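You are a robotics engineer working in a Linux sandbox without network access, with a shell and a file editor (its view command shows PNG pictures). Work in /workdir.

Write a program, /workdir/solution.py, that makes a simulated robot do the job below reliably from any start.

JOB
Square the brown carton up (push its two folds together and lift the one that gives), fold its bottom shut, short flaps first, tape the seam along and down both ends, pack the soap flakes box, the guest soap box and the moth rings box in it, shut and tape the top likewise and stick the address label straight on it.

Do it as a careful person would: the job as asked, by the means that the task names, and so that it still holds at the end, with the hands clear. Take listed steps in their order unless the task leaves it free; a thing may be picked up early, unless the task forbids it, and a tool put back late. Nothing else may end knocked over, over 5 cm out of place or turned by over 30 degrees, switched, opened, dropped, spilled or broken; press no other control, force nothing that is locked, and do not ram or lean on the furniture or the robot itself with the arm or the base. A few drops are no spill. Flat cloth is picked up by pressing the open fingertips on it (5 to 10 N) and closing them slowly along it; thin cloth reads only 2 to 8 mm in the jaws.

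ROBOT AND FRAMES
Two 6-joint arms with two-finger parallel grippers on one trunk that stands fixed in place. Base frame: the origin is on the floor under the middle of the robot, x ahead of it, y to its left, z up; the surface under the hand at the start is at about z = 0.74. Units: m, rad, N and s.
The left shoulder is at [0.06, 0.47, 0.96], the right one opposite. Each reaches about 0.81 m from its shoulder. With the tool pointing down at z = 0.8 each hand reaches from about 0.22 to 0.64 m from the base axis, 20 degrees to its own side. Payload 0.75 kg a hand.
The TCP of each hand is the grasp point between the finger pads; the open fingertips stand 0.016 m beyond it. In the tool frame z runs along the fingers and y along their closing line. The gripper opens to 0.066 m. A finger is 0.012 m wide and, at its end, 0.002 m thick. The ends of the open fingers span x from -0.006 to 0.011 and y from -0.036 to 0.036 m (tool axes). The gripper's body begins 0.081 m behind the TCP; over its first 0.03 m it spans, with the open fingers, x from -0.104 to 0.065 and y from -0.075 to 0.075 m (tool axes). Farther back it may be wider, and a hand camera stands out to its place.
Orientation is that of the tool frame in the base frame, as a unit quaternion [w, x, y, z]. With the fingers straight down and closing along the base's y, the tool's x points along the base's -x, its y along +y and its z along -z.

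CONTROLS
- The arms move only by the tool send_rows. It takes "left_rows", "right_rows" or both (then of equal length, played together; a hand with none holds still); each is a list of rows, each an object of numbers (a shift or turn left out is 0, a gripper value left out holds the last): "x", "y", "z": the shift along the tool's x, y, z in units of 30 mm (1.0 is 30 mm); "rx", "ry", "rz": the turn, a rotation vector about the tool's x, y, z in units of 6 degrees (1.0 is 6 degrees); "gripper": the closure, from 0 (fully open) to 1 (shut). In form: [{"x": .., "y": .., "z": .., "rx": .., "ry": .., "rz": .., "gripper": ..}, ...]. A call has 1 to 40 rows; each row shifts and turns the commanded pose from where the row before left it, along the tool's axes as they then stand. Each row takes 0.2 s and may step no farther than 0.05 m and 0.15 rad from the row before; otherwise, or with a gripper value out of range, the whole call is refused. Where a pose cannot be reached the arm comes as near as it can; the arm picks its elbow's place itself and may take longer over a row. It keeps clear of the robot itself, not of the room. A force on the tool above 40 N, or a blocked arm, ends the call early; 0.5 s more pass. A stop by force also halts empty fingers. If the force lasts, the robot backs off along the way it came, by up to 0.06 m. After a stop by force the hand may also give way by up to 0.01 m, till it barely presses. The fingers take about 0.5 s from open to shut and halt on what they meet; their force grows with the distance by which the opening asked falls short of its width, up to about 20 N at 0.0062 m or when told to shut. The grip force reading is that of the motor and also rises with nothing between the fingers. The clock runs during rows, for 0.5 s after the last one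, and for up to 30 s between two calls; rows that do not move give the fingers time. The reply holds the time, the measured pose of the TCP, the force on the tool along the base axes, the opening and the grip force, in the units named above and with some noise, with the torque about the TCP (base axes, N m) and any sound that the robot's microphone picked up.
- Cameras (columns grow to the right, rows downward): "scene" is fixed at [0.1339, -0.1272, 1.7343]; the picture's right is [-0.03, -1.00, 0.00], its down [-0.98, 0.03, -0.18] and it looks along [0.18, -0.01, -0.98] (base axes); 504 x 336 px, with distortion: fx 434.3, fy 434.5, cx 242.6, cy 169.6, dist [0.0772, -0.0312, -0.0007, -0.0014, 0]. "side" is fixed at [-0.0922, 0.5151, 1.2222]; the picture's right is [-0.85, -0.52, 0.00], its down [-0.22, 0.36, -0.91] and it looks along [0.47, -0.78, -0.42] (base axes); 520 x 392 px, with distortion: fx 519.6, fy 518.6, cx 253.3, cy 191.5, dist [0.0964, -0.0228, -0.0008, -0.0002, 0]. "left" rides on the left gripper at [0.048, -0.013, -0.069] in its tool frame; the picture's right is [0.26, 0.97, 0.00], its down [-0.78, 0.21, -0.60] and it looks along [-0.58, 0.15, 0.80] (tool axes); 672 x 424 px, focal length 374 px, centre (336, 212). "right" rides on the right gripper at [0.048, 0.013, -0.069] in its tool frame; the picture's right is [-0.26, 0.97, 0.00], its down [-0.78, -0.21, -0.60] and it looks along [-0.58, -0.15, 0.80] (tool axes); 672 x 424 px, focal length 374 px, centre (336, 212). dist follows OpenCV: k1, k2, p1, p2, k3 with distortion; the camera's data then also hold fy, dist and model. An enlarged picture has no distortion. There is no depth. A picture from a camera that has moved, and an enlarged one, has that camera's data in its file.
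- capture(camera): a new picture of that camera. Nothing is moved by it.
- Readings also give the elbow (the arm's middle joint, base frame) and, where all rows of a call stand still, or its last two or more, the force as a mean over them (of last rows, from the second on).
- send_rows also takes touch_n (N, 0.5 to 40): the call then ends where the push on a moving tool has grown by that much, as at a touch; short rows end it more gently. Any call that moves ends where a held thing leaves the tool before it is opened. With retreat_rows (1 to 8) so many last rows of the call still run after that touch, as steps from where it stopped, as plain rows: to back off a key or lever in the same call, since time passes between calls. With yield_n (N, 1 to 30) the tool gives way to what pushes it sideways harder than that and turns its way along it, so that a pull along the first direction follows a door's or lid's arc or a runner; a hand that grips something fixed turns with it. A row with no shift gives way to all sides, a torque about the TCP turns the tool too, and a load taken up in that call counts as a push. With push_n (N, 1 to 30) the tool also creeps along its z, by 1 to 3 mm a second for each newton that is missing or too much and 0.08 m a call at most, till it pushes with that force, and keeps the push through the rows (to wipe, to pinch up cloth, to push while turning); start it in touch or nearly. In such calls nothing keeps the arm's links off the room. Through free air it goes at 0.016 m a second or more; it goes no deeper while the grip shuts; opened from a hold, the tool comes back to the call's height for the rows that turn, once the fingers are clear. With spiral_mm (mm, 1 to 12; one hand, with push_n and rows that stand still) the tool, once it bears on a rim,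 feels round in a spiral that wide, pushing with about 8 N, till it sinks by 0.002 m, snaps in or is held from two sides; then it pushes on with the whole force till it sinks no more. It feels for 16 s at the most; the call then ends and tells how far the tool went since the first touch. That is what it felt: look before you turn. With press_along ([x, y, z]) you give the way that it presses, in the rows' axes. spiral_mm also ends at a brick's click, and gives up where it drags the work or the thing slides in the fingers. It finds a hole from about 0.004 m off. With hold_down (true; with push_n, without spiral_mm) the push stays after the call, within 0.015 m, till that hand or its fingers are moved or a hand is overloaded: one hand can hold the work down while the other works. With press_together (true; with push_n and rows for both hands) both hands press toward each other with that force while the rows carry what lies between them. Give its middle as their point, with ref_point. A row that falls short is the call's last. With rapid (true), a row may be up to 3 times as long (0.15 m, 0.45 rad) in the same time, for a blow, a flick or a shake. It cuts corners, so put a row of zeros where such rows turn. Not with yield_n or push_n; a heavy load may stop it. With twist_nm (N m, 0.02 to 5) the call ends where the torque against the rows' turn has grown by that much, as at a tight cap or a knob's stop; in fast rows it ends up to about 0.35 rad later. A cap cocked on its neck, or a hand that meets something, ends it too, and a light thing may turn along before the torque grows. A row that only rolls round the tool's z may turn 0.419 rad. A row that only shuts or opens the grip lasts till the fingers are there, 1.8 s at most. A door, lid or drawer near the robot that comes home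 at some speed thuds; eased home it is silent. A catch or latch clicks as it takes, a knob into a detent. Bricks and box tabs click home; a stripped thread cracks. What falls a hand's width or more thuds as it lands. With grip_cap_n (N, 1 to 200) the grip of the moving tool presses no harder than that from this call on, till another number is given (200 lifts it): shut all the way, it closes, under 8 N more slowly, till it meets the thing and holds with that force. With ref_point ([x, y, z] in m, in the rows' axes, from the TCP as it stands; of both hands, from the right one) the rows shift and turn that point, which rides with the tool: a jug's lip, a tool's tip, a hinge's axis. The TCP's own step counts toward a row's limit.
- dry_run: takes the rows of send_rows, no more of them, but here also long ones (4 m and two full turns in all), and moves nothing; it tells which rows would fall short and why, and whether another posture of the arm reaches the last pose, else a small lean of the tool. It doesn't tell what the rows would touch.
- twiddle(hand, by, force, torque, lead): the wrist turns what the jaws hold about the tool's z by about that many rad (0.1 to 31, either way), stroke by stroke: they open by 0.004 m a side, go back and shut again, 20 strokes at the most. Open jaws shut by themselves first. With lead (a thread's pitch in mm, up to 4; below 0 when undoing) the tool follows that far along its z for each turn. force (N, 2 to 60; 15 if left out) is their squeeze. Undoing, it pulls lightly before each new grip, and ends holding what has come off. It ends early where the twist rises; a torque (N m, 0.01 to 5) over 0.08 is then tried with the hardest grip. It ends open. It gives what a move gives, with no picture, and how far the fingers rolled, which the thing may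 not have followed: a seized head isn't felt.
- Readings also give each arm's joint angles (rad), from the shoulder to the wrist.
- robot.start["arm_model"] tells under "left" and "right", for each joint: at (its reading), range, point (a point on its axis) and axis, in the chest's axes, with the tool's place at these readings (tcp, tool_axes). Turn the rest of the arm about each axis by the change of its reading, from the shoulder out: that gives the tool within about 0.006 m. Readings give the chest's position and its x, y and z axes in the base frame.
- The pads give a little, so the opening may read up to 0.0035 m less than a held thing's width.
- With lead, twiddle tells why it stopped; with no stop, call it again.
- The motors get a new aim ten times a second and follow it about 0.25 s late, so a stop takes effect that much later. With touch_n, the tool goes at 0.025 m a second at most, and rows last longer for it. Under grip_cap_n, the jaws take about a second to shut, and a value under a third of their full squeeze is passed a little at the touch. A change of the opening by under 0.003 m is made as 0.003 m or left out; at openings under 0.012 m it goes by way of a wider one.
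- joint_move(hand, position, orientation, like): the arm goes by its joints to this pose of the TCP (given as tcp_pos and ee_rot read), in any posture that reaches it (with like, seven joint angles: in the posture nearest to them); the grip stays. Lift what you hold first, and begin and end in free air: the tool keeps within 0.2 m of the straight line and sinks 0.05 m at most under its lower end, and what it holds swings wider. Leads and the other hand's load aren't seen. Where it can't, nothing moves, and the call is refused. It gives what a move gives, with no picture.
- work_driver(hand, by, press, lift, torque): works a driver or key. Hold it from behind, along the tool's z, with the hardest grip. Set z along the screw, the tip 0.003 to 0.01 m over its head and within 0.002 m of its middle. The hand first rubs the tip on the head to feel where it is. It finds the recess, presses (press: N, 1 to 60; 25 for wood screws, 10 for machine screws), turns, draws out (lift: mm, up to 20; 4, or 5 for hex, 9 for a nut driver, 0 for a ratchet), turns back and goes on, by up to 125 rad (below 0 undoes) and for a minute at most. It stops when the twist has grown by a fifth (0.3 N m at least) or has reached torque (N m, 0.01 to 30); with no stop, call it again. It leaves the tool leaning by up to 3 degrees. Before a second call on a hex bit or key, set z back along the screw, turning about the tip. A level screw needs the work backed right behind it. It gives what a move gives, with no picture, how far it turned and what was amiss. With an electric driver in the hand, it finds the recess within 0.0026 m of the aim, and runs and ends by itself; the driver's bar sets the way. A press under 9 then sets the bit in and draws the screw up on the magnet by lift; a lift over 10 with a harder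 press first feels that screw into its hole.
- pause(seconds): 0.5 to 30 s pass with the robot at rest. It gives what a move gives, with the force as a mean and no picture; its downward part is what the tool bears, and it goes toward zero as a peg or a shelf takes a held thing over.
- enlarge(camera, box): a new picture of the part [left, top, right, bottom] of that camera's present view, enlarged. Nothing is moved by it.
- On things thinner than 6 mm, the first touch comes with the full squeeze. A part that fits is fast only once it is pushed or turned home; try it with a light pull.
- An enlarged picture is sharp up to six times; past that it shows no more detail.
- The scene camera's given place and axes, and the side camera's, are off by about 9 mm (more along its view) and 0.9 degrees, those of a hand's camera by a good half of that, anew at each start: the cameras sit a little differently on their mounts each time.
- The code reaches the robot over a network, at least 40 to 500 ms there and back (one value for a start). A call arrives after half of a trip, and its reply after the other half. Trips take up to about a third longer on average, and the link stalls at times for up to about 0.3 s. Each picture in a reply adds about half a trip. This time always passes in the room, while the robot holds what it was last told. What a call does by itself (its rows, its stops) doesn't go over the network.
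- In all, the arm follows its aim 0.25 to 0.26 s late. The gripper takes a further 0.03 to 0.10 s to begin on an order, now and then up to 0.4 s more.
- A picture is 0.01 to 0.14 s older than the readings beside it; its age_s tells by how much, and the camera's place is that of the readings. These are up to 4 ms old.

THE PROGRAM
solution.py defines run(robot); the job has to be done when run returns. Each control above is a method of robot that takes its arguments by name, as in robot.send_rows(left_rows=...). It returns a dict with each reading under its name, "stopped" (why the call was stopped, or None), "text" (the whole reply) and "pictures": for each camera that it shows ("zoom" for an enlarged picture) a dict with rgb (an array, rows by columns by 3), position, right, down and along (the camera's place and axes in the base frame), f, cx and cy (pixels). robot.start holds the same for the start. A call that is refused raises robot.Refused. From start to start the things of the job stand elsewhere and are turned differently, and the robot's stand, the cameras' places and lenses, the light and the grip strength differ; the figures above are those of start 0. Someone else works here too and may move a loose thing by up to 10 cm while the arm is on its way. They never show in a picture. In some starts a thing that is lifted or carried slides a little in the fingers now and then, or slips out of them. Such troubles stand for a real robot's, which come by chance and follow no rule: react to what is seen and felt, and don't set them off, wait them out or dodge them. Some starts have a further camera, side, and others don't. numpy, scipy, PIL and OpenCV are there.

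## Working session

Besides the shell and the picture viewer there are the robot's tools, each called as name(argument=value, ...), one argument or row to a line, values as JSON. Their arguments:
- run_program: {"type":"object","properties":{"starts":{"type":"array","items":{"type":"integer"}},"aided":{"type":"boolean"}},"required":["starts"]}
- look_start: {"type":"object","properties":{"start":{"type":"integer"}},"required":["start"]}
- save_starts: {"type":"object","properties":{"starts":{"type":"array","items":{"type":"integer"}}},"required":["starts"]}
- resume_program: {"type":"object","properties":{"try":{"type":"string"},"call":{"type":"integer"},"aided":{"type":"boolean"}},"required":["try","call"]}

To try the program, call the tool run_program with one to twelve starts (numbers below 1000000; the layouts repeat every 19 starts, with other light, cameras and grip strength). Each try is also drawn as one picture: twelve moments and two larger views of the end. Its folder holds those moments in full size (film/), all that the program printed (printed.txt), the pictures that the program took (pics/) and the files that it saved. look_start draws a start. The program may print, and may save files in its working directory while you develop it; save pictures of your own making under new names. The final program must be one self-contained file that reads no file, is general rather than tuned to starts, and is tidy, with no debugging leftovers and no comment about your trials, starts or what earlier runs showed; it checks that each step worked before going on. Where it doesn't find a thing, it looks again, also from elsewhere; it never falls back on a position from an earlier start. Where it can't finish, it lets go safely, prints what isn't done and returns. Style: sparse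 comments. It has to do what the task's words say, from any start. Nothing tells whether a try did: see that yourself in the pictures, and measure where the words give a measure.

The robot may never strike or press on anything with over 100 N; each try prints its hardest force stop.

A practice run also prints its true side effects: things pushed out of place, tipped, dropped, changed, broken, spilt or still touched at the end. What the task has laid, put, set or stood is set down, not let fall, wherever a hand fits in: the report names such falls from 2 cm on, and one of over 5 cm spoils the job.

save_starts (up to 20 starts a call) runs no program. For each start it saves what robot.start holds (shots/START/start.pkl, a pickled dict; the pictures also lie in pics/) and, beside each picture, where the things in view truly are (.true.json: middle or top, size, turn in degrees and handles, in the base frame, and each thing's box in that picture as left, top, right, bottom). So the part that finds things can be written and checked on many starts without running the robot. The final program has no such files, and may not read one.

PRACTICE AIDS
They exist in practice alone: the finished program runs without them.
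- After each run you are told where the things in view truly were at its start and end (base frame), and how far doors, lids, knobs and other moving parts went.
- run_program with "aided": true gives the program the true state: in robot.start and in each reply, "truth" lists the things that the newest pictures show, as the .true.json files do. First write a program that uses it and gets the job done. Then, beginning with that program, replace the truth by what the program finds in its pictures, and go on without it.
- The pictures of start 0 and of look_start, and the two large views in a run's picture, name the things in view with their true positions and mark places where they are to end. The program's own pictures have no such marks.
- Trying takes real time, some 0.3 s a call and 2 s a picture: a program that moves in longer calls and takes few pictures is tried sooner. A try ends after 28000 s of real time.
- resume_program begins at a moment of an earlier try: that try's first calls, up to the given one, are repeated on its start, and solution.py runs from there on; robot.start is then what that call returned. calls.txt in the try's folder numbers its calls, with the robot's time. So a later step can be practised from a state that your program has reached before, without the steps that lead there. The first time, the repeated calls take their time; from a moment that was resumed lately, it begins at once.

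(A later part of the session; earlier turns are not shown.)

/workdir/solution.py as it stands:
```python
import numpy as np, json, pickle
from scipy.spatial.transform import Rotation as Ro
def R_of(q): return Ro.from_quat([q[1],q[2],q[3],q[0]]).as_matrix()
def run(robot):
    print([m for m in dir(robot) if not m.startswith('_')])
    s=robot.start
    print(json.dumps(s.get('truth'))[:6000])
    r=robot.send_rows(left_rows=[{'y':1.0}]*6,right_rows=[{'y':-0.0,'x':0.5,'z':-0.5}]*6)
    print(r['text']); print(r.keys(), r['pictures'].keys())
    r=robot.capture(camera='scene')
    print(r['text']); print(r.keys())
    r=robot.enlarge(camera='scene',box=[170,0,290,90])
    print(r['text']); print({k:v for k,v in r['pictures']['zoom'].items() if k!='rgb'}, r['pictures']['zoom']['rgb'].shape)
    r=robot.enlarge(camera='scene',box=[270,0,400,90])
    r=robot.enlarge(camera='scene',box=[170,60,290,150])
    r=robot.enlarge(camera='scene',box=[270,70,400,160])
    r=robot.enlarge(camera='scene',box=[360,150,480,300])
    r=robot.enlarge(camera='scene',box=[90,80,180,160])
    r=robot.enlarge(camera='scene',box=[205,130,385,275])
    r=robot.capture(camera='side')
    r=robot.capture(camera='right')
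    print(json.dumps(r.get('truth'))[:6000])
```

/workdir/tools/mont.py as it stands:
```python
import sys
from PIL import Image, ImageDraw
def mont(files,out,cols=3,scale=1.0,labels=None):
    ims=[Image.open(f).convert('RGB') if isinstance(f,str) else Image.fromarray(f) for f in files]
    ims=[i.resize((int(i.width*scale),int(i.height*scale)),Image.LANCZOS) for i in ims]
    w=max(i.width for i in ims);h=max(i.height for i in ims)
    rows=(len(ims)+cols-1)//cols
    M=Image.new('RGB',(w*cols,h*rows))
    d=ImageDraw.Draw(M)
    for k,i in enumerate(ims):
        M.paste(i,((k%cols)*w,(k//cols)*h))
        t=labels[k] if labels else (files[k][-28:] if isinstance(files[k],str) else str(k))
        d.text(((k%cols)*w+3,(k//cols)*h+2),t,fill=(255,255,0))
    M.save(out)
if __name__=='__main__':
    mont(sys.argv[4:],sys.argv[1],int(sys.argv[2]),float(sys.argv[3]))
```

run_program(
  starts=[12],
  aided=true,
)

```text
start 12: the program ran to its end; ended at 3 s after 11 calls; force stops 0; side effects: none; picture: runs/002_start12/film.png
truly, at the start (base frame, m): brown carton middle [0.477, -0.179, 0.742], turned -82.0 degrees; soap flakes box middle [0.41, 0.114, 0.77], turned -94.0 degrees; brown carton inside top [0.435, -0.185, 0.818], turned -82.0 degrees; guest soap box middle [0.448, 0.23, 0.76], turned -92.0 degrees; moth rings box middle [0.322, 0.153, 0.771], turned -96.0 degrees; address label middle [0.553, 0.154, 0.815], turned -76.0 degrees; brown carton left bottom flap middle [0.391, -0.161, 0.748], turned to 0.0 degrees (shut 90.0, open 0.0); label feeder middle [0.578, 0.16, 0.777], turned -76.0 degrees; brown carton front bottom flap middle [0.391, -0.192, 0.742], turned to 0.0 degrees (shut 90.0, open 0.0); brown carton left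 wall middle [0.472, -0.15, 0.748], turned to 2.0 degrees (shut 90.0, open 0.0); brown carton back bottom flap middle [0.413, -0.34, 0.751], turned to 0.0 degrees (shut 90.0, open 0.0); brown carton left top flap middle [0.554, -0.138, 0.748], turned to 0.0 degrees (shut 90.0, open 0.0); brown carton right bottom flap middle [0.421, -0.369, 0.744], turned to -0.0 degrees (shut 90.0, open 0.0); brown carton front top flap middle [0.562, -0.167, 0.742], turned to 0.0 degrees (shut 90.0, open 0.0); brown carton back wall middle [0.498, -0.328, 0.751], turned to 178.0 degrees (shut 90.0, open 0.0)
truly, at the end (base frame, m): brown carton middle [0.477, -0.179, 0.742], turned -82.0 degrees; soap flakes box middle [0.41, 0.114, 0.77], turned -94.0 degrees; brown carton inside top [0.435, -0.185, 0.818], turned -82.0 degrees; guest soap box middle [0.448, 0.23, 0.76], turned -92.0 degrees; moth rings box middle [0.322, 0.153, 0.771], turned -96.0 degrees; address label middle [0.553, 0.154, 0.815], turned -76.0 degrees; label feeder middle [0.578, 0.16, 0.777], turned -76.0 degrees
truly, parts that move: brown carton left bottom flap turns from 90 (shut) to 0 (open) degrees: 0 at the start, 0 to 0 on the way, 0 at the end; brown carton front bottom flap turns from 90 (shut) to 0 (open) degrees: 0 at the start, 0 to 0 on the way, 0 at the end; brown carton left wall turns from 90 (shut) to 0 (open) degrees: 2 at the start, 2 to 2 on the way, 2 at the end; brown carton back bottom flap turns from 90 (shut) to 0 (open) degrees: 0 at the start, 0 to 0 on the way, 0 at the end; brown carton left top flap turns from 90 (shut) to 0 (open) degrees: 0 at the start, 0 to 0 on the way, 0 at the end; brown carton right bottom flap turns from 90 (shut) to 0 (open) degrees: -0 at the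 start, -0 to -0 on the way, -0 at the end; brown carton front top flap turns from 90 (shut) to 0 (open) degrees: 0 at the start, 0 to 0 on the way, 0 at the end; brown carton back wall turns from 90 (shut) to 0 (open) degrees: 178 at the start, 178 to 178 on the way, 178 at the end
.22, 0.0]
left_width: 0.066
left_grasp_force: 0.1
left_joint angles: [0.534, -0.133, 0.0, 1.836, 0.002, 1.464, 0.531]
left_elbow: [0.0769, 0.46, 1.2651]
right_tcp_pos: [0.1789, -0.1094, 1.1559]
right_ee_rot: [-0.005, 0.0, 1.0, -0.014]
right_wrist_force: [-1.0, -2.3, -5.1]
right_moment: [0.13, -0.07, 0.06]
right_width: 0.066
right_grasp_force: 0.0
right_joint angles: [1.251, 0.157, 0.0, 1.044, 0.002, 1.97, 1.251]
right_elbow: [0.093, -0.3689, 1.2469]
left joints allow a turn about the tool's z of: [3.491, -2.443]
right joints allow a turn about the tool's z of: [1.745, -4.189]
chest position: [-0.0001, 0.0001, 0.96]
chest axes: [[1.0, 0.0, 0.0], [0.0, 1.0, 0.0], [0.0, 0.0, 1.0]]
dict_keys(['stopped', 'text', 'clock', 'left_tcp_pos', 'left_ee_rot', 'left_wrist_force', 'left_moment', 'left_width', 'left_grasp_force', 'left_joint angles', 'left_elbow', 'right_tcp_pos', 'right_ee_rot', 'right_wrist_force', 'right_moment', 'right_width', 'right_grasp_force', 'right_joint angles', 'right_elbow', "left joints allow a turn about the tool's z of", "right joints allow a turn about the tool's z of", 'chest position', 'chest axes', 'truth', 'pictures']) dict_keys([])
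taken
dict_keys(['stopped', 'text', 'taken', 'truth', 'pictures'])
3.75 times; it has an f, cx and cy of its own
{'position': array([ 0.228 , -0.1684,  1.7648]), 'right': array([ 0.2607, -0.9654,  0.    ]), 'down': array([-0.9291, -0.2509, -0.2718]), 'along': array([ 0.2624,  0.0709, -0.9623]), 'f': 1677.0, 'cx': 298.6, 'cy': 628.0, 'age_s': 0.101} (332, 504, 3)
[{"name": "brown carton", "centre": [0.477, -0.179, 0.742], "size": [0.21, 0.096, 0.004], "yaw": -82.0, "tilt": 0, "foot_top_z": [0.74, 0.743]}, {"name": "soap flakes box", "centre": [0.41, 0.114, 0.77], "size": [0.05, 0.085, 0.06], "yaw": -94.0, "tilt": 0, "foot_top_z": [0.74, 0.8]}, {"name": "brown carton inside", "top": [0.435, -0.185, 0.818], "size": [0.198, 0.138], "yaw": -82.0}, {"name": "guest soap box", "centre": [0.448, 0.23, 0.76], "size": [0.045, 0.075, 0.04], "yaw": -92.0, "tilt": 0, "foot_top_z": [0.74, 0.78]}, {"name": "moth rings box", "centre": [0.322, 0.153, 0.771], "size": [0.048, 0.048, 0.062], "yaw": -96.0, "tilt": 0, "foot_top_z": [0.74, 0.802]}, {"name": "address label", "centre": [0.553, 0.154, 0.815], "size": [0.076, 0.114, 0.0], "yaw": -76.0, "tilt": 0, "foot_top_z": [0.814, 0.816]}, {"name": "label feeder", "centre": [0.578, 0.16, 0.777], "size": [0.12, 0.118, 0.075], "yaw": -76.0, "tilt": 0, "foot_top_z": [0.74, 0.815]}]
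```

```bash
cd /workdir; ls -R runs/002_start12; cat runs/002_start12/calls.txt; head -c 7000 runs/002_start12/printed.txt; python3 tools/mont.py view/a.png 3 1 runs/002_start12/pics/*zoom*.png
```

```text
runs/002_start12:
calls.txt
film
film.png
pics
printed.txt
solution.py

runs/002_start12/film:
00_0s.png
01_0s.png
02_0s.png
03_2s.png
04_2s.png
05_2s.png
06_2s.png
07_2s.png
08_2s.png
09_3s.png
10_3s.png
11_3s.png

runs/002_start12/pics:
000_left.json
000_left.png
000_right.json
000_right.png
000_scene.json
000_scene.png
000_side.json
000_side.png
002_scene.json
002_scene.png
003_zoom.json
003_zoom.png
004_zoom.json
004_zoom.png
005_zoom.json
005_zoom.png
006_zoom.json
006_zoom.png
007_zoom.json
007_zoom.png
008_zoom.json
008_zoom.png
009_zoom.json
009_zoom.png
010_side.json
010_side.png
011_right.json
011_right.png
1 1.8 s send_rows
2 1.9 s capture
3 2.0 s enlarge
4 2.1 s enlarge
5 2.2 s enlarge
6 2.2 s enlarge
7 2.4 s enlarge
8 2.4 s enlarge
9 2.5 s enlarge
10 2.6 s capture
11 2.7 s capture
['Refused', 'start']
[{"name": "brown carton", "centre": [0.477, -0.179, 0.742], "size": [0.21, 0.096, 0.004], "yaw": -82.0, "tilt": 0, "foot_top_z": [0.74, 0.743]}, {"name": "soap flakes box", "centre": [0.41, 0.114, 0.77], "size": [0.05, 0.085, 0.06], "yaw": -94.0, "tilt": 0, "foot_top_z": [0.74, 0.8]}, {"name": "brown carton inside", "top": [0.435, -0.185, 0.818], "size": [0.198, 0.138], "yaw": -82.0}, {"name": "guest soap box", "centre": [0.448, 0.23, 0.76], "size": [0.045, 0.075, 0.04], "yaw": -92.0, "tilt": 0, "foot_top_z": [0.74, 0.78]}, {"name": "moth rings box", "centre": [0.322, 0.153, 0.771], "size": [0.048, 0.048, 0.062], "yaw": -96.0, "tilt": 0, "foot_top_z": [0.74, 0.802]}, {"name": "address label", "centre": [0.553, 0.154, 0.815], "size": [0.076, 0.114, 0.0], "yaw":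 -76.0, "tilt": 0, "foot_top_z": [0.814, 0.816]}, {"name": "brown carton left bottom flap", "centre": [0.391, -0.161, 0.748], "handles": [[0.365, -0.189, 0.749]], "moves": "turns", "axis": [0.14, -0.99, 0.03], "pivot": [0.429, -0.156, 0.748], "now": 0.0, "shut_open": [90.0, 0.0]}, {"name": "label feeder", "centre": [0.578, 0.16, 0.777], "size": [0.12, 0.118, 0.075], "yaw": -76.0, "tilt": 0, "foot_top_z": [0.74, 0.815]}, {"name": "brown carton front bottom flap", "centre": [0.391, -0.192, 0.742], "handles": [[0.357, -0.162, 0.742]], "moves": "turns", "axis": [-0.14, 0.99, 0.0], "pivot": [0.429, -0.186, 0.742], "now": 0.0, "shut_open": [90.0, 0.0]}, {"name": "brown carton left wall", "centre": [0.472, -0.15, 0.748], "moves": "turns", "axis": [-0.99, -0.14, 0.0], "pivot": [0.483, -0.224, 0.749], "now": 2.0, "shut_open": [90.0, 0.0]}, {"name": "brown carton back bottom flap", "centre": [0.413, -0.34, 0.751], "handles": [[0.388, -0.378, 0.751]], "moves": "turns", "axis": [0.14, -0.99, 0.0], "pivot": [0.45, -0.335, 0.751], "now": 0.0, "shut_open": [90.0, 0.0]}, {"name": "brown carton left top flap", "centre": [0.554, -0.138, 0.748], "handles": [[0.583, -0.134, 0.748]], "moves": "turns", "axis": [-0.14, 0.99, -0.03], "pivot": [0.516, -0.143, 0.748], "now": 0.0, "shut_open": [90.0, 0.0]}, {"name": "brown carton right bottom flap", "centre": [0.421, -0.369, 0.744], "handles": [[0.388, -0.35, 0.744]], "moves": "turns", "axis": [-0.14, 0.99, -0.03], "pivot": [0.459, -0.364, 0.744], "now": -0.0, "shut_open": [90.0, 0.0]}, {"name": "brown carton front top flap", "centre": [0.562, -0.167, 0.742], "handles": [[0.592, -0.163, 0.742]], "moves": "turns", "axis": [0.14, -0.99, 0.0], "pivot": [0.524, -0.173, 0.742], "now": 0.0, "shut_open": [90.0, 0.0]}, {"name": "brown carton back wall", "centre":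 [0.498, -0.328, 0.751], "moves": "turns", "axis": [-0.99, -0.14, 0.0], "pivot": [0.513, -0.432, 0.749], "now": 178.0, "shut_open": [90.0, 0.0]}]
clock: 1.8
left_tcp_pos: [0.3282, 0.3112, 1.0257]
left_ee_rot: [-0.011, 0.001, 1.0, 0.006]
left_wrist_force: [6.0, -4.8, 1.7]
left_moment: [0.1, 0.22, 0.0]
left_width: 0.066
left_grasp_force: 0.1
left_joint angles: [0.534, -0.133, 0.0, 1.836, 0.002, 1.464, 0.531]
left_elbow: [0.0769, 0.46, 1.2651]
right_tcp_pos: [0.1789, -0.1094, 1.1559]
right_ee_rot: [-0.005, 0.0, 1.0, -0.014]
right_wrist_force: [-1.0, -2.3, -5.1]
right_moment: [0.13, -0.07, 0.06]
right_width: 0.066
right_grasp_force: 0.0
right_joint angles: [1.251, 0.157, 0.0, 1.044, 0.002, 1.97, 1.251]
right_elbow: [0.093, -0.3689, 1.2469]
left joints allow a turn about the tool's z of: [3.491, -2.443]
right joints allow a turn about the tool's z of: [1.745, -4.189]
chest position: [-0.0001, 0.0001, 0.96]
chest axes: [[1.0, 0.0, 0.0], [0.0, 1.0, 0.0], [0.0, 0.0, 1.0]]
dict_keys(['stopped', 'text', 'clock', 'left_tcp_pos', 'left_ee_rot', 'left_wrist_force', 'left_moment', 'left_width', 'left_grasp_force', 'left_joint angles', 'left_elbow', 'right_tcp_pos', 'right_ee_rot', 'right_wrist_force', 'right_moment', 'right_width', 'right_grasp_force', 'right_joint angles', 'right_elbow', "left joints allow a turn about the tool's z of", "right joints allow a turn about the tool's z of", 'chest position', 'chest axes', 'truth', 'pictures']) dict_keys([])
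taken
dict_keys(['stopped', 'text', 'taken', 'truth', 'pictures'])
3.75 times; it has an f, cx and cy of its own
{'position': array([ 0.228 , -0.1684,  1.7648]), 'right': array([ 0.2607, -0.9654,  0.    ]), 'down': array([-0.9291, -0.2509, -0.2718]), 'along': array([ 0.2624,  0.0709, -0.9623]), 'f': 1677.0, 'cx': 298.6, 'cy': 628.0, 'age_s': 0.101} (332, 504, 3)
[{"name": "brown carton", "centre": [0.477, -0.179, 0.742], "size": [0.21, 0.096, 0.004], "yaw": -82.0, "tilt": 0, "foot_top_z": [0.74, 0.743]}, {"name": "soap flakes box", "centre": [0.41, 0.114, 0.77], "size": [0.05, 0.085, 0.06], "yaw": -94.0, "tilt": 0, "foot_top_z": [0.74, 0.8]}, {"name": "brown carton inside", "top": [0.435, -0.185, 0.818], "size": [0.198, 0.138], "yaw": -82.0}, {"name": "guest soap box", "centre": [0.448, 0.23, 0.76], "size": [0.045, 0.075, 0.04], "yaw": -92.0, "tilt": 0, "foot_top_z": [0.74, 0.78]}, {"name": "moth rings box", "centre": [0.322, 0.153, 0.771], "size": [0.048, 0.048, 0.062], "yaw": -96.0, "tilt": 0, "foot_top_z": [0.74, 0.802]}, {"name": "address label", "centre": [0.553, 0.154, 0.815], "size": [0.076, 0.114, 0.0], "yaw": -76.0, "tilt": 0, "foot_top_z": [0.814, 0.816]}, {"name": "label feeder", "centre": [0.578, 0.16, 0.777], "size": [0.12, 0.118, 0.075], "yaw": -76.0, "tilt": 0, "foot_top_z": [0.74, 0.815]}]
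```

View /workdir/view/a.png

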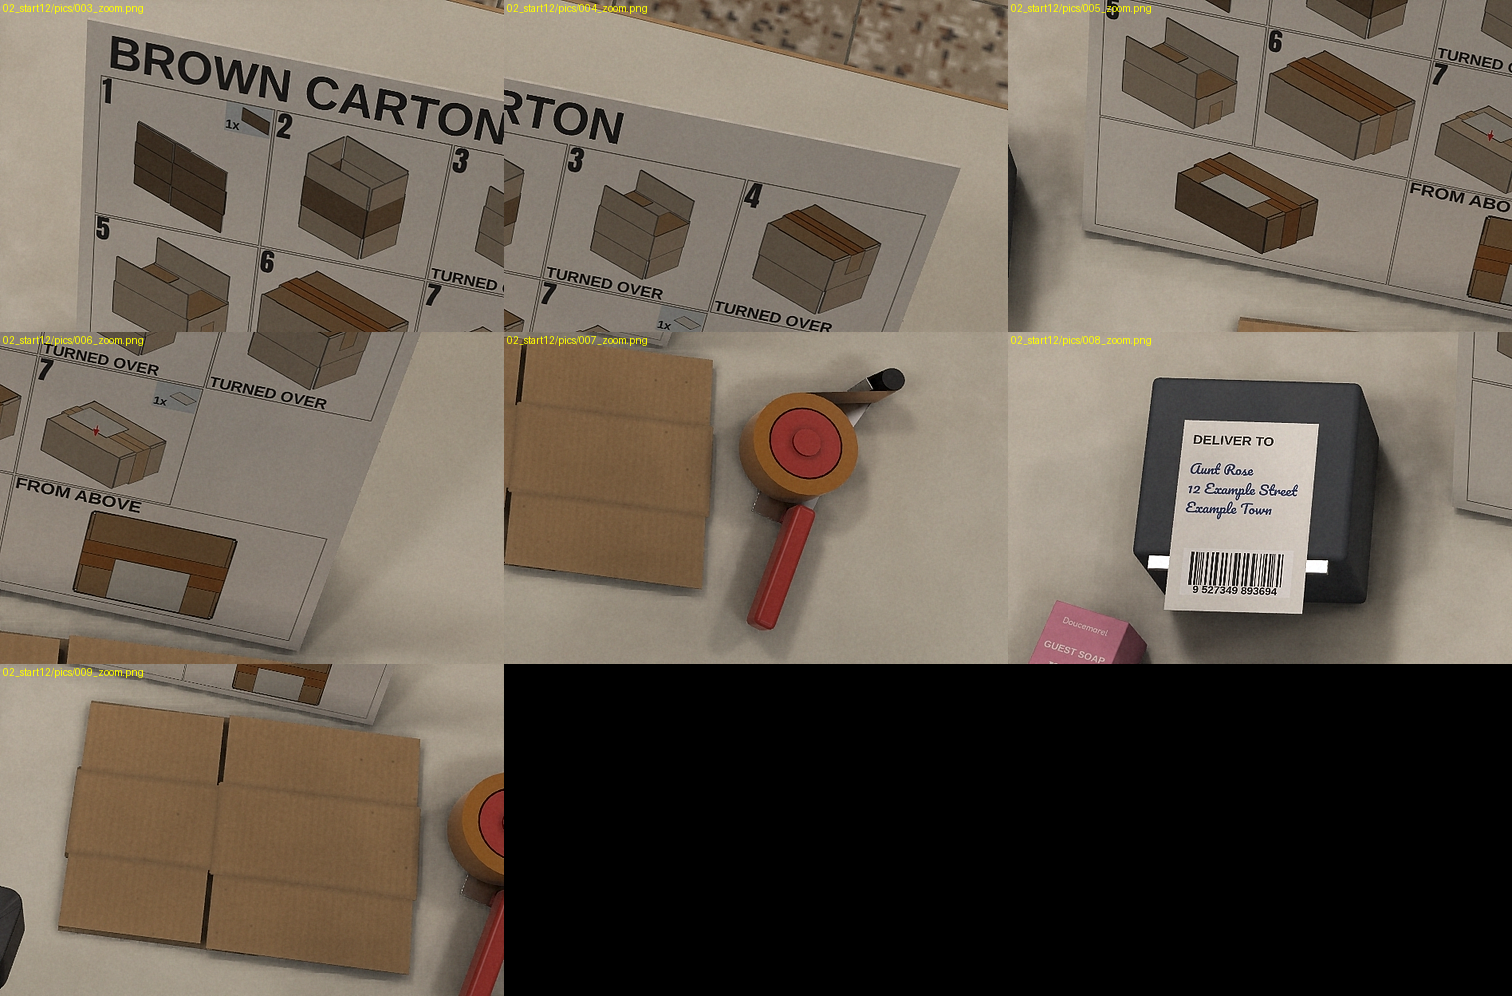

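```bash
cd /workdir; mkdir -p src; cat > src/base0.py <<'E'
import numpy as np, json, pickle, cv2, math
from scipy.spatial.transform import Rotation as Ro
np.set_printoptions(precision=4,suppress=True,linewidth=160)
def R_of(q): return Ro.from_quat([q[1],q[2],q[3],q[0]]).as_matrix()
def rot(axis,deg):
    a=np.array(axis,float); return Ro.from_rotvec(a/np.linalg.norm(a)*np.radians(deg)).as_matrix()
def unit(v): v=np.array(v,float); return v/np.linalg.norm(v)
def frame(z,y):
    z=unit(z); y=np.array(y,float); y=unit(y-z*(y@z)); return np.column_stack([np.cross(y,z),y,z])
def frame_x(z,x):
    z=unit(z); x=np.array(x,float); x=unit(x-z*(x@z)); return np.column_stack([x,np.cross(z,x),z])
DOWN=np.diag([-1.,1,-1])
class Bot:
    def __init__(s,robot):
        s.r=robot; s.last=robot.start; s.truth={}
        s.cmd={}
        if 'left_tcp_pos' not in s.last: s.last=robot.pause(seconds=0.5)
        s.note(s.last)
        for h in ('left','right'): s.cmd[h]=s.pose(h)
    def note(s,r):
        if 'left_tcp_pos' in r: s.last=r
        for t in r.get('truth',[]) or []: s.truth[t['name']]=t
        return r
    def pose(s,h): return np.array(s.last[h+'_tcp_pos']),R_of(s.last[h+'_ee_rot'])
    def force(s,h): return np.array(s.last[h+'_wrist_force'])
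    def rows(s,h,path,grip=None):
        p,R=s.cmd[h]; out=[]
        for q,Q in path:
            d=R.T@(q-p)/0.03; w=np.degrees(Ro.from_matrix(R.T@Q).as_rotvec())/6
            row=dict(zip(('x','y','z','rx','ry','rz'),map(float,[*d,*w])))
            if grip is not None: row['gripper']=float(grip)
            out.append(row); p,R=q,Q
        return out
    def line(s,h,p,R,n):
        p0,R0=s.cmd[h]; w=Ro.from_matrix(R0.T@R).as_rotvec()
        return [(p0+(p-p0)*k/n,R0@Ro.from_rotvec(w*k/n).as_matrix()) for k in range(1,n+1)]
    def play(s,paths,grips={},**kw):
        n=max(len(p) for p in paths.values())
        paths={h:list(p)+[p[-1]]*(n-len(p)) for h,p in paths.items()}
        for i in range(0,n,40):
            a={h+'_rows':s.rows(h,p[i:i+40],grips.get(h)) for h,p in paths.items()}
            r=s.note(s.r.send_rows(**a,**kw))
            for h,p in paths.items(): s.cmd[h]=p[i:i+40][-1]
            if r['stopped']:
                print('STOP',r['stopped'])
                for h in paths: s.cmd[h]=s.pose(h)
                break
        return r
    def move(s,step=0.04,turn=0.14,grips={},kw={},**goals):
        n=1
        for h,(p,R) in goals.items():
            p0,R0=s.cmd[h]
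            n=max(n,math.ceil(np.linalg.norm(p-p0)/step),math.ceil(Ro.from_matrix(R0.T@R).magnitude()/turn))
        return s.play({h:s.line(h,np.array(p,float),R,n) for h,(p,R) in goals.items()},grips,**kw)
    def rep(s,h,tag=''):
        p,R=s.pose(h); c,C=s.cmd[h]
        print(f"{tag} {h} t={s.last['clock']} p={p} err_mm={((p-c)*1000).round(1)} rerr={np.degrees(Ro.from_matrix(R@C.T).as_rotvec()).round(1)} F={s.force(h)} w={s.last[h+'_width']} q={s.last[h+'_joint angles']}")
    def cap(s,c): return s.note(s.r.capture(camera=c))['pictures'][c]
    def zoom(s,c,box): return s.note(s.r.enlarge(camera=c,box=[int(b) for b in box]))['pictures']['zoom']
CAM={'left':(np.array([0.048,-0.013,-0.069]),np.array([[0.26,0.97,0],[-0.78,0.21,-0.6],[-0.58,0.15,0.8]]).T),
     'right':(np.array([0.048,0.013,-0.069]),np.array([[-0.26,0.97,0],[-0.78,-0.21,-0.6],[-0.58,-0.15,0.8]]).T)}
def proj(pic,P):
    P=np.atleast_2d(P)-pic['position']; x=P@pic['right']/(P@pic['along']); y=P@pic['down']/(P@pic['along'])
    if 'dist' in pic:
        k1,k2,p1,p2,k3=pic['dist']; r2=x*x+y*y; g=1+k1*r2+k2*r2*r2
        x,y=x*g+2*p1*x*y+p2*(r2+2*x*x),y*g+p1*(r2+2*y*y)+2*p2*x*y
    return np.column_stack([pic['cx']+pic['f']*x,pic['cy']+pic.get('fy',pic['f'])*y])
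E
cat > src/e1.py <<'E'
def run(robot):
    b=Bot(robot)
    b.move(right=(np.array([0.35,-0.3,1.1]),DOWN)); b.rep('right')
    for i in range(3):
        b.move(right=b.cmd['right']); b.rep('right','again')
    b.cap('scene'); b.cap('side')
    print(b.truth.get('red tape gun'))
    G=np.array([0.46,-0.55,0.77])
    for z,x,d in [((0.5,0,-1),(-1,0,0),0.12),((1,0,-0.6),(0,0,1),0.12),((0.3,1,-0.8),(0,0,1),0.12),((0.6,-1,-0.7),(0,0,1),0.12),((0.5,0,-1),(1,0,0),0.14)]:
        R=frame_x(z,x if x[2] else (1,0,0))
        t,C=CAM['right']; al=R@C[:,2]
        p=G-al*(d+0.15)-R@t
        b.move(right=(b.cmd['right'][0]*[1,1,0]+[0,0,1.05],b.cmd['right'][1]))
        b.move(right=(p*[1,1,0]+[0,0,1.05],R))
        b.move(right=(p,R)); b.rep('right')
        b.cap('right'); print(b.truth.get('red tape gun'))
E
cat src/base0.py src/e1.py > solution.py
```

```text
(no output)
```

run_program(
  starts=[12],
  aided=true,
)

```text
start 12: the program ran to its end; ended at 31 s after 26 calls; force stops 0; side effects: none; picture: runs/003_start12/film.png
truly, at the start (base frame, m): brown carton middle [0.477, -0.179, 0.742], turned -82.0 degrees; soap flakes box middle [0.41, 0.114, 0.77], turned -94.0 degrees; brown carton inside top [0.435, -0.185, 0.818], turned -82.0 degrees; guest soap box middle [0.448, 0.23, 0.76], turned -92.0 degrees; moth rings box middle [0.322, 0.153, 0.771], turned -96.0 degrees; address label middle [0.553, 0.154, 0.815], turned -76.0 degrees; brown carton left bottom flap middle [0.391, -0.161, 0.748], turned to 0.0 degrees (shut 90.0, open 0.0); label feeder middle [0.578, 0.16, 0.777], turned -76.0 degrees; brown carton front bottom flap middle [0.391, -0.192, 0.742], turned to 0.0 degrees (shut 90.0, open 0.0); brown carton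 left wall middle [0.472, -0.15, 0.748], turned to 2.0 degrees (shut 90.0, open 0.0); brown carton back bottom flap middle [0.413, -0.34, 0.751], turned to 0.0 degrees (shut 90.0, open 0.0); brown carton left top flap middle [0.554, -0.138, 0.748], turned to 0.0 degrees (shut 90.0, open 0.0); brown carton right bottom flap middle [0.421, -0.369, 0.744], turned to -0.0 degrees (shut 90.0, open 0.0); brown carton front top flap middle [0.562, -0.167, 0.742], turned to 0.0 degrees (shut 90.0, open 0.0); brown carton back wall middle [0.498, -0.328, 0.751], turned to 178.0 degrees (shut 90.0, open 0.0)
truly, at the end (base frame, m): brown carton middle [0.477, -0.179, 0.742], turned -82.0 degrees; soap flakes box middle [0.41, 0.114, 0.77], turned -94.0 degrees; brown carton inside top [0.435, -0.185, 0.818], turned -82.0 degrees; guest soap box middle [0.448, 0.23, 0.76], turned -92.0 degrees; moth rings box middle [0.322, 0.153, 0.771], turned -96.0 degrees; address label middle [0.553, 0.154, 0.815], turned -76.0 degrees; red tape gun middle [0.519, -0.514, 0.769], turned -10.0 degrees; brown carton right wall middle [0.502, -0.358, 0.744], turned to 2.0 degrees (shut 90.0, open 0.0); brown carton right top flap middle [0.584, -0.346, 0.744], turned to -0.0 degrees (shut 90.0, open 0.0); brown carton back wall middle [0.498, -0.328, 0.751], turned to 178.0 degrees (shut 90.0, open 0.0); brown carton right bottom flap middle [0.421, -0.369, 0.744], turned to -0.0 degrees (shut 90.0, open 0.0); brown carton back top flap middle [0.584, -0.316, 0.751], turned to 0.0 degrees (shut 90.0, open 0.0); brown carton back bottom flap middle [0.413, -0.34, 0.751], turned to 0.0 degrees (shut 90.0, open 0.0); label feeder middle [0.578, 0.16, 0.777], turned -76.0 degrees; brown carton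 left bottom flap middle [0.391, -0.161, 0.748], turned to 0.0 degrees (shut 90.0, open 0.0); brown carton left wall middle [0.472, -0.15, 0.748], turned to 2.0 degrees (shut 90.0, open 0.0)
truly, parts that move: brown carton left bottom flap turns from 90 (shut) to 0 (open) degrees: 0 at the start, 0 to 0 on the way, 0 at the end; brown carton front bottom flap turns from 90 (shut) to 0 (open) degrees: 0 at the start, 0 to 0 on the way, 0 at the end; brown carton left wall turns from 90 (shut) to 0 (open) degrees: 2 at the start, 2 to 2 on the way, 2 at the end; brown carton back bottom flap turns from 90 (shut) to 0 (open) degrees: 0 at the start, 0 to 0 on the way, 0 at the end; brown carton left top flap turns from 90 (shut) to 0 (open) degrees: 0 at the start, 0 to 0 on the way, 0 at the end; brown carton right bottom flap turns from 90 (shut) to 0 (open) degrees: -0 at the start, -0 to -0 on the way, -0 at the end; brown carton front top flap turns from 90 (shut) to 0 (open) degrees: 0 at the start, 0 to 0 on the way, 0 at the end; brown carton back wall turns from 90 (shut) to 0 (open) degrees: 178 at the start, 178 to 178 on the way, 178 at the end
 right t=1.8 p=[ 0.353  -0.2986  1.0963] err_mm=[ 3.   1.4 -3.7] rerr=[0.1 0.6 0.1] F=[6.9 4.4 3.9] w=0.066 q=[0.525, -0.054, 0.0, 1.513, 0.007, 1.691, 0.524]
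again right t=2.6 p=[ 0.3534 -0.2993  1.0962] err_mm=[ 3.4  0.7 -3.8] rerr=[0.1 0.7 0.1] F=[6.9 4.  3.4] w=0.066 q=[0.522, -0.054, 0.0, 1.515, 0.007, 1.691, 0.522]
again right t=3.4 p=[ 0.3532 -0.2995  1.0962] err_mm=[ 3.2  0.5 -3.8] rerr=[-0.   0.7  0. ] F=[5.8 4.5 3.4] w=0.066 q=[0.522, -0.054, 0.0, 1.515, 0.007, 1.691, 0.522]
again right t=4.2 p=[ 0.353  -0.2997  1.0961] err_mm=[ 3.   0.3 -3.9] rerr=[-0.   0.8  0.1] F=[4.8 4.1 1.3] w=0.066 q=[0.522, -0.056, 0.0, 1.517, 0.007, 1.693, 0.522]
None
 right t=11.6 p=[ 0.4912 -0.5774  0.954 ] err_mm=[-0.2  0.1  4. ] rerr=[ 1.1 -0.5 -0.1] F=[ 1.4 -0.4  2.8] w=0.066 q=[-0.314, 0.082, 0.0, 1.908, 0.237, 0.717, 2.69]
{'name': 'red tape gun', 'centre': [0.519, -0.514, 0.769], 'size': [0.307, 0.125, 0.058], 'yaw': -10.0, 'tilt': 0, 'foot_top_z': [0.74, 0.798], 'handles': [[0.424, -0.515, 0.769]]}
 right t=15.6 p=[ 0.3902 -0.5744  0.9409] err_mm=[0.4 3.1 2.1] rerr=[ 0.4 -0.3  0.5] F=[1.8 0.8 3.7] w=0.066 q=[-0.593, -0.229, 0.0, 2.637, 1.937, 0.553, 0.817]
{'name': 'red tape gun', 'centre': [0.519, -0.514, 0.769], 'size': [0.307, 0.125, 0.058], 'yaw': -10.0, 'tilt': 0, 'foot_top_z': [0.74, 0.798], 'handles': [[0.424, -0.515, 0.769]]}
 right t=20.6 p=[ 0.4712 -0.6069  0.9483] err_mm=[-0.6 -0.5  2.7] rerr=[ 1.1 -0.3 -0.4] F=[ 1.  -1.5  2.5] w=0.066 q=[-0.674, 0.497, 0.0, 1.518, 0.846, 1.587, 0.997]
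{'name': 'red tape gun', 'centre': [0.519, -0.514, 0.769], 'size': [0.307, 0.125, 0.058], 'yaw': -10.0, 'tilt': 0, 'foot_top_z': [0.74, 0.798], 'handles': [[0.424, -0.515, 0.769]]}
 right t=25.9 p=[ 0.424  -0.5427  0.9984] err_mm=[ 23.7 -38.7  59.6] rerr=[ 0.3  2.1 48.6] F=[-0.5 -0.8  4.5] w=0.066 q=[-0.199, -0.374, 0.0, 2.485, 0.145, 0.028, 2.974]
{'name': 'red tape gun', 'centre': [0.519, -0.514, 0.769], 'size': [0.307, 0.125, 0.058], 'yaw': -10.0, 'tilt': 0, 'foot_top_z': [0.74, 0.798], 'handles': [[0.424, -0.515, 0.769]]}
 right t=30.9 p=[ 0.5463 -0.5248  1.0079] err_mm=[51.7 55.7 38.4] rerr=[ 1.6  3.8 48.3] F=[ 9.1 -3.5  1.4] w=0.066 q=[-0.269, 0.346, 0.0, 1.33, 0.405, 1.337, 1.97]
{'name': 'red tape gun', 'centre': [0.519, -0.514, 0.769], 'size': [0.307, 0.125, 0.058], 'yaw': -10.0, 'tilt': 0, 'foot_top_z': [0.74, 0.798], 'handles': [[0.424, -0.515, 0.769]]}
```

```bash
cd /workdir; python3 tools/mont.py view/a.png 2 1.1 runs/003_start12/pics/0[0-9][1-9]_right.png runs/003_start12/pics/0[1-9]0_right.png runs/003_start12/pics/00[1-9]_side.png
```

```text
(no output)
```

View /workdir/view/a.png

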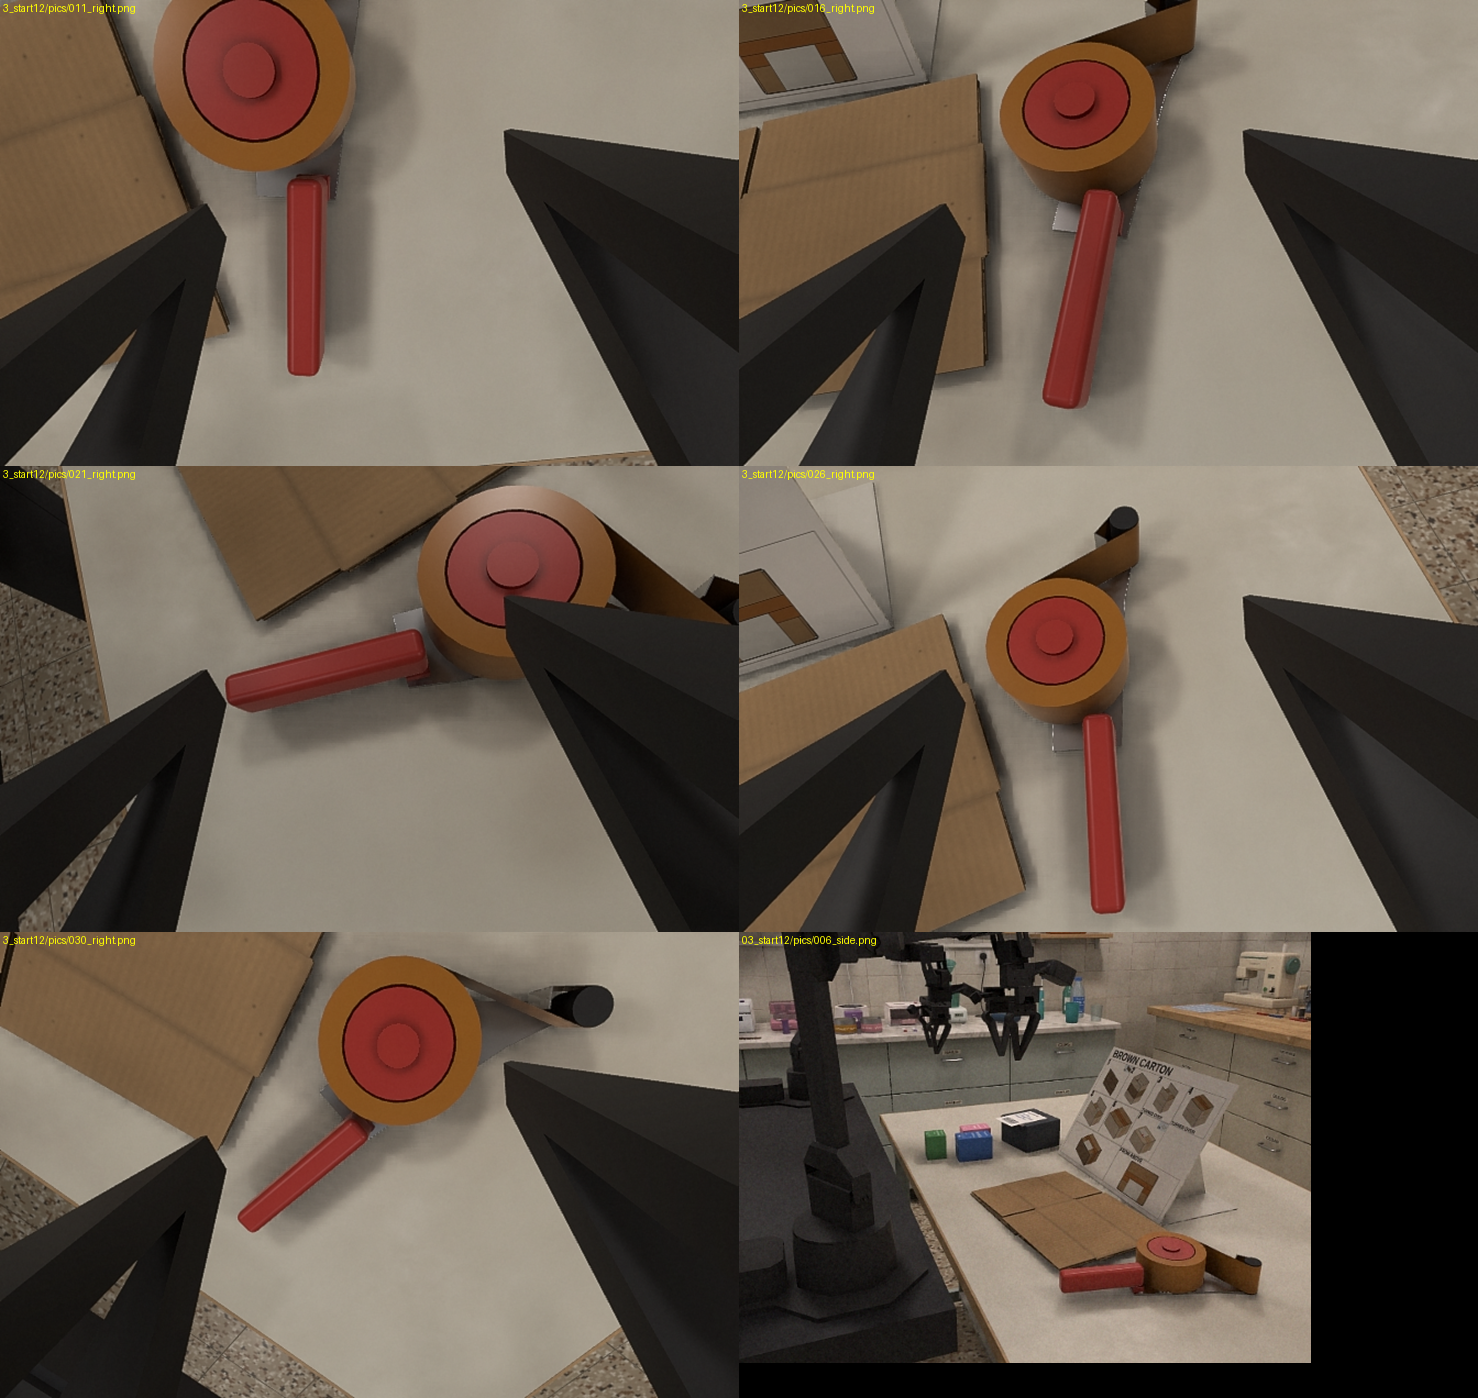

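```bash
cd /workdir; cat >> src/base0.py <<'E'
SH={'left':np.array([0.06,0.47,0.96]),'right':np.array([0.06,-0.47,0.96])}
SG={'left':-1,'right':1}
LO=np.array([-3.054,-1.815,0.035,-3.054,-1.8326,-3.054]); HI=np.array([3.054,1.2217,3.1067,3.054,2.199,3.054])
def Rz(a): c,s=math.cos(a),math.sin(a); return np.array([[c,-s,0],[s,c,0],[0,0,1.]])
def Ry(a): c,s=math.cos(a),math.sin(a); return np.array([[c,0,s],[0,1.,0],[-s,0,c]])
def q6(q): return np.array([q[0],q[1],q[3],q[4],q[5],q[6]])
def fk(h,q):
    g=SG[h]; A=Rz(g*q[0])@Ry(q[1]); e=SH[h]+A@[0.06,0,0.3]; B=A@Ry(q[2]); w=e+0.3*B[:,2]
    R=B@Rz(g*q[3])@Ry(q[4])@Rz(g*q[5]); return w+0.2*R[:,2],R,e,w
def ik(h,p,R,flip=False):
    g=SG[h]; w=p-0.2*R[:,2]-SH[h]; a=math.atan2(w[1],w[0]); r=math.hypot(w[0],w[1]); d=math.hypot(r,w[2]); L=math.hypot(.06,.3)
    if d>L+0.3-1e-4: return None
    q2=math.atan2(r,w[2])-math.acos((L*L+d*d-.09)/(2*L*d))-math.atan2(.06,.3)
    q3=math.pi-math.acos((L*L+.09-d*d)/(2*L*.3))+math.atan2(.06,.3)
    M=(Rz(a)@Ry(q2+q3)).T@R; f=-1 if flip else 1
    q5=f*math.acos(np.clip(M[2,2],-1,1)); q4=math.atan2(f*M[1,2],f*M[0,2]); q7=math.atan2(f*M[2,1],-f*M[2,0])
    return np.array([g*a,q2,q3,g*q4,q5,g*q7])
def look(h,eye,at,xhint):
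    t,C=CAM[h]; al=unit(np.array(at)-eye); best=None
    R=frame_x(al,xhint)
    ax=np.cross(unit(C[:,2]),[0,0,1]); R=R@Ro.from_rotvec(unit(ax)*math.acos(unit(C[:,2])[2])).as_matrix()
    return np.array(eye)-R@t,R
def q7(q): return [float(v) for v in [q[0],q[1],0,q[2],q[3],q[4],q[5]]]
def quat(R): x,y,z,w=Ro.from_matrix(R).as_quat(); return [float(w),float(x),float(y),float(z)]
def jm(b,h,p,R,like=None):
    kw={} if like is None else {'like':q7(like)}
    r=b.note(b.r.joint_move(hand=h,position=[float(v) for v in p],orientation=quat(R),**kw))
    b.cmd[h]=(np.array(p,float),R)
    if r['stopped']: print('STOP',r['stopped']); b.cmd[h]=b.pose(h)
    return r
E
cat > src/e1.py <<'E'
def run(robot):
    b=Bot(robot)
    N=np.array([0.665,-0.575,0.77])
    for eye,at,xh in [(N+[-0.02,0,0.25],N+[-0.02,0,0],(-1,0,0)),(N+[-0.15,0.0,0.35],N+[-0.15,0.04,0],(-1,0,0)),(N+[-0.05,0.2,0.2],N,(-1,0,0)),(N+[0.08,0.1,0.25],N,(-1,0,0)),(N+[0.0,-0.2,0.2],N,(-1,0,0))]:
        p,R=look('right',eye,at,xh); q=ik('right',p,R); print(p,q)
        if q is None: continue
        try: jm(b,'right',p,R,q)
        except robot.Refused as e: print(e); continue
        b.rep('right')
        pic=b.cap('right'); u,v=proj(pic,N)[0]
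        b.zoom('right',[u-110,v-70,u+110,v+70])
    jm(b,'right',np.array([0.35,-0.1,1.0]),DOWN)
    p,R=look('left',np.array([0.35,0.2,1.05]),np.array([0.35,-0.1,1.05]),(0,0,-1)); print(p,ik('left',p,R))
    jm(b,'left',p,R); b.cap('left')
    b.move(right=(b.cmd['right'][0],rot((0,0,1),90)@DOWN)); b.cap('left')
    b.move(right=b.cmd['right'],grips={'right':1}); b.cap('left'); b.cap('right')
    b.zoom('side',[150,30,400,220])
E
cat src/base0.py src/e1.py > solution.py; python3 - <<'E'
exec(open('/workdir/src/base0.py').read())
print(fk('left',q6([0.96, 0.548, 0.0, 1.028, 0.0, 1.58, 0.958]))[:2])
p,R=fk('right',q6([-0.593, -0.229, 0.0, 2.637, 1.937, 0.553, 0.817]))[:2]; print(p,ik('right',p,R))
N=np.array([0.665,-0.575,0.77])
for eye,at,xh in [(N+[-0.02,0,0.25],N+[-0.02,0,0],(-1,0,0)),(N+[-0.15,0.0,0.35],N+[-0.15,0.04,0],(-1,0,0)),(N+[-0.05,0.2,0.2],N,(-1,0,0)),(N+[0.08,0.1,0.25],N,(-1,0,0)),(N+[0.0,-0.2,0.2],N,(-1,0,0))]:
    p,R=look('right',eye,at,xh); q=ik('right',p,R); print(p,q,R@CAM['right'][1][:,2])
E
```

```text
(array([0.3494, 0.0566, 0.9833]), array([[-1.    ,  0.002 , -0.0083],
       [ 0.002 ,  0.9999,  0.0118],
       [ 0.0083,  0.0118, -0.9999]]))
[ 0.391  -0.5748  0.9417] [-0.593 -0.229  2.637  1.937  0.553  0.817]
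[ 0.6434 -0.5752  0.935 ] None [-0.      0.     -0.9994]
[ 0.5134 -0.5655  1.0355] None [-0.      0.1135 -0.993 ]
[ 0.6282 -0.4345  0.9107] None [ 0.174  -0.6959 -0.6959]
[ 0.7192 -0.5052  0.9448] None [-0.2847 -0.3558 -0.8895]
[ 0.6634 -0.715   0.9098] None [-0.      0.7067 -0.7067]
```

```bash
cd /workdir; cat > src/e1.py <<'E'
def run(robot):
    b=Bot(robot)
    p,R=look('right',np.array([0.35,-0.55,1.15]),np.array([0.35,-0.55,0.77]),(-1,0,0))
    jm(b,'right',p,R); b.cap('right'); g=b.truth['red tape gun']; print(g)
    G=np.array(g['centre']); Q=rot((0,0,1),g['yaw'])
    N=G+Q@[0.135,-0.04,0]
    for eye,at,xh in [([-0.0,0,0.25],[-0.0,0,0],(-1,0,0)),([-0.13,0.04,0.38],[-0.13,0.04,0],(-1,0,0)),([-0.05,0.2,0.2],[0,0,0],(-1,0,0)),([0.1,0.1,0.25],[0,0,0],(-1,0,0)),([0.0,-0.15,0.2],[0,0,0],(-1,0,0))]:
        for xh in [(1,0,0),(0,1,0),(0,-1,0),(-1,0,0)]:
            p,R=look('right',N+Q@eye,N+Q@at,xh); q=ik('right',p,R)
            if q is not None and np.all(q>LO) and np.all(q<HI): break
        else: continue
        try: jm(b,'right',p,R,q)
        except robot.Refused as e: print(e); continue
        b.rep('right')
        pic=b.cap('right'); u,v=proj(pic,N)[0]
        b.zoom('right',[u-110,v-70,u+110,v+70])
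    jm(b,'right',np.array([0.3,-0.1,1.0]),DOWN)
    p,R=look('left',np.array([0.3,0.2,1.05]),np.array([0.3,-0.1,1.05]),(0,0,1)); print(p,ik('left',p,R))
    jm(b,'left',p,R); b.cap('left')
    b.move(right=(b.cmd['right'][0],rot((0,0,1),90)@DOWN)); b.cap('left')
    b.move(right=b.cmd['right'],grips={'right':1}); b.cap('left'); b.cap('right')
E
cat src/base0.py src/e1.py > solution.py
```

```text
(no output)
```

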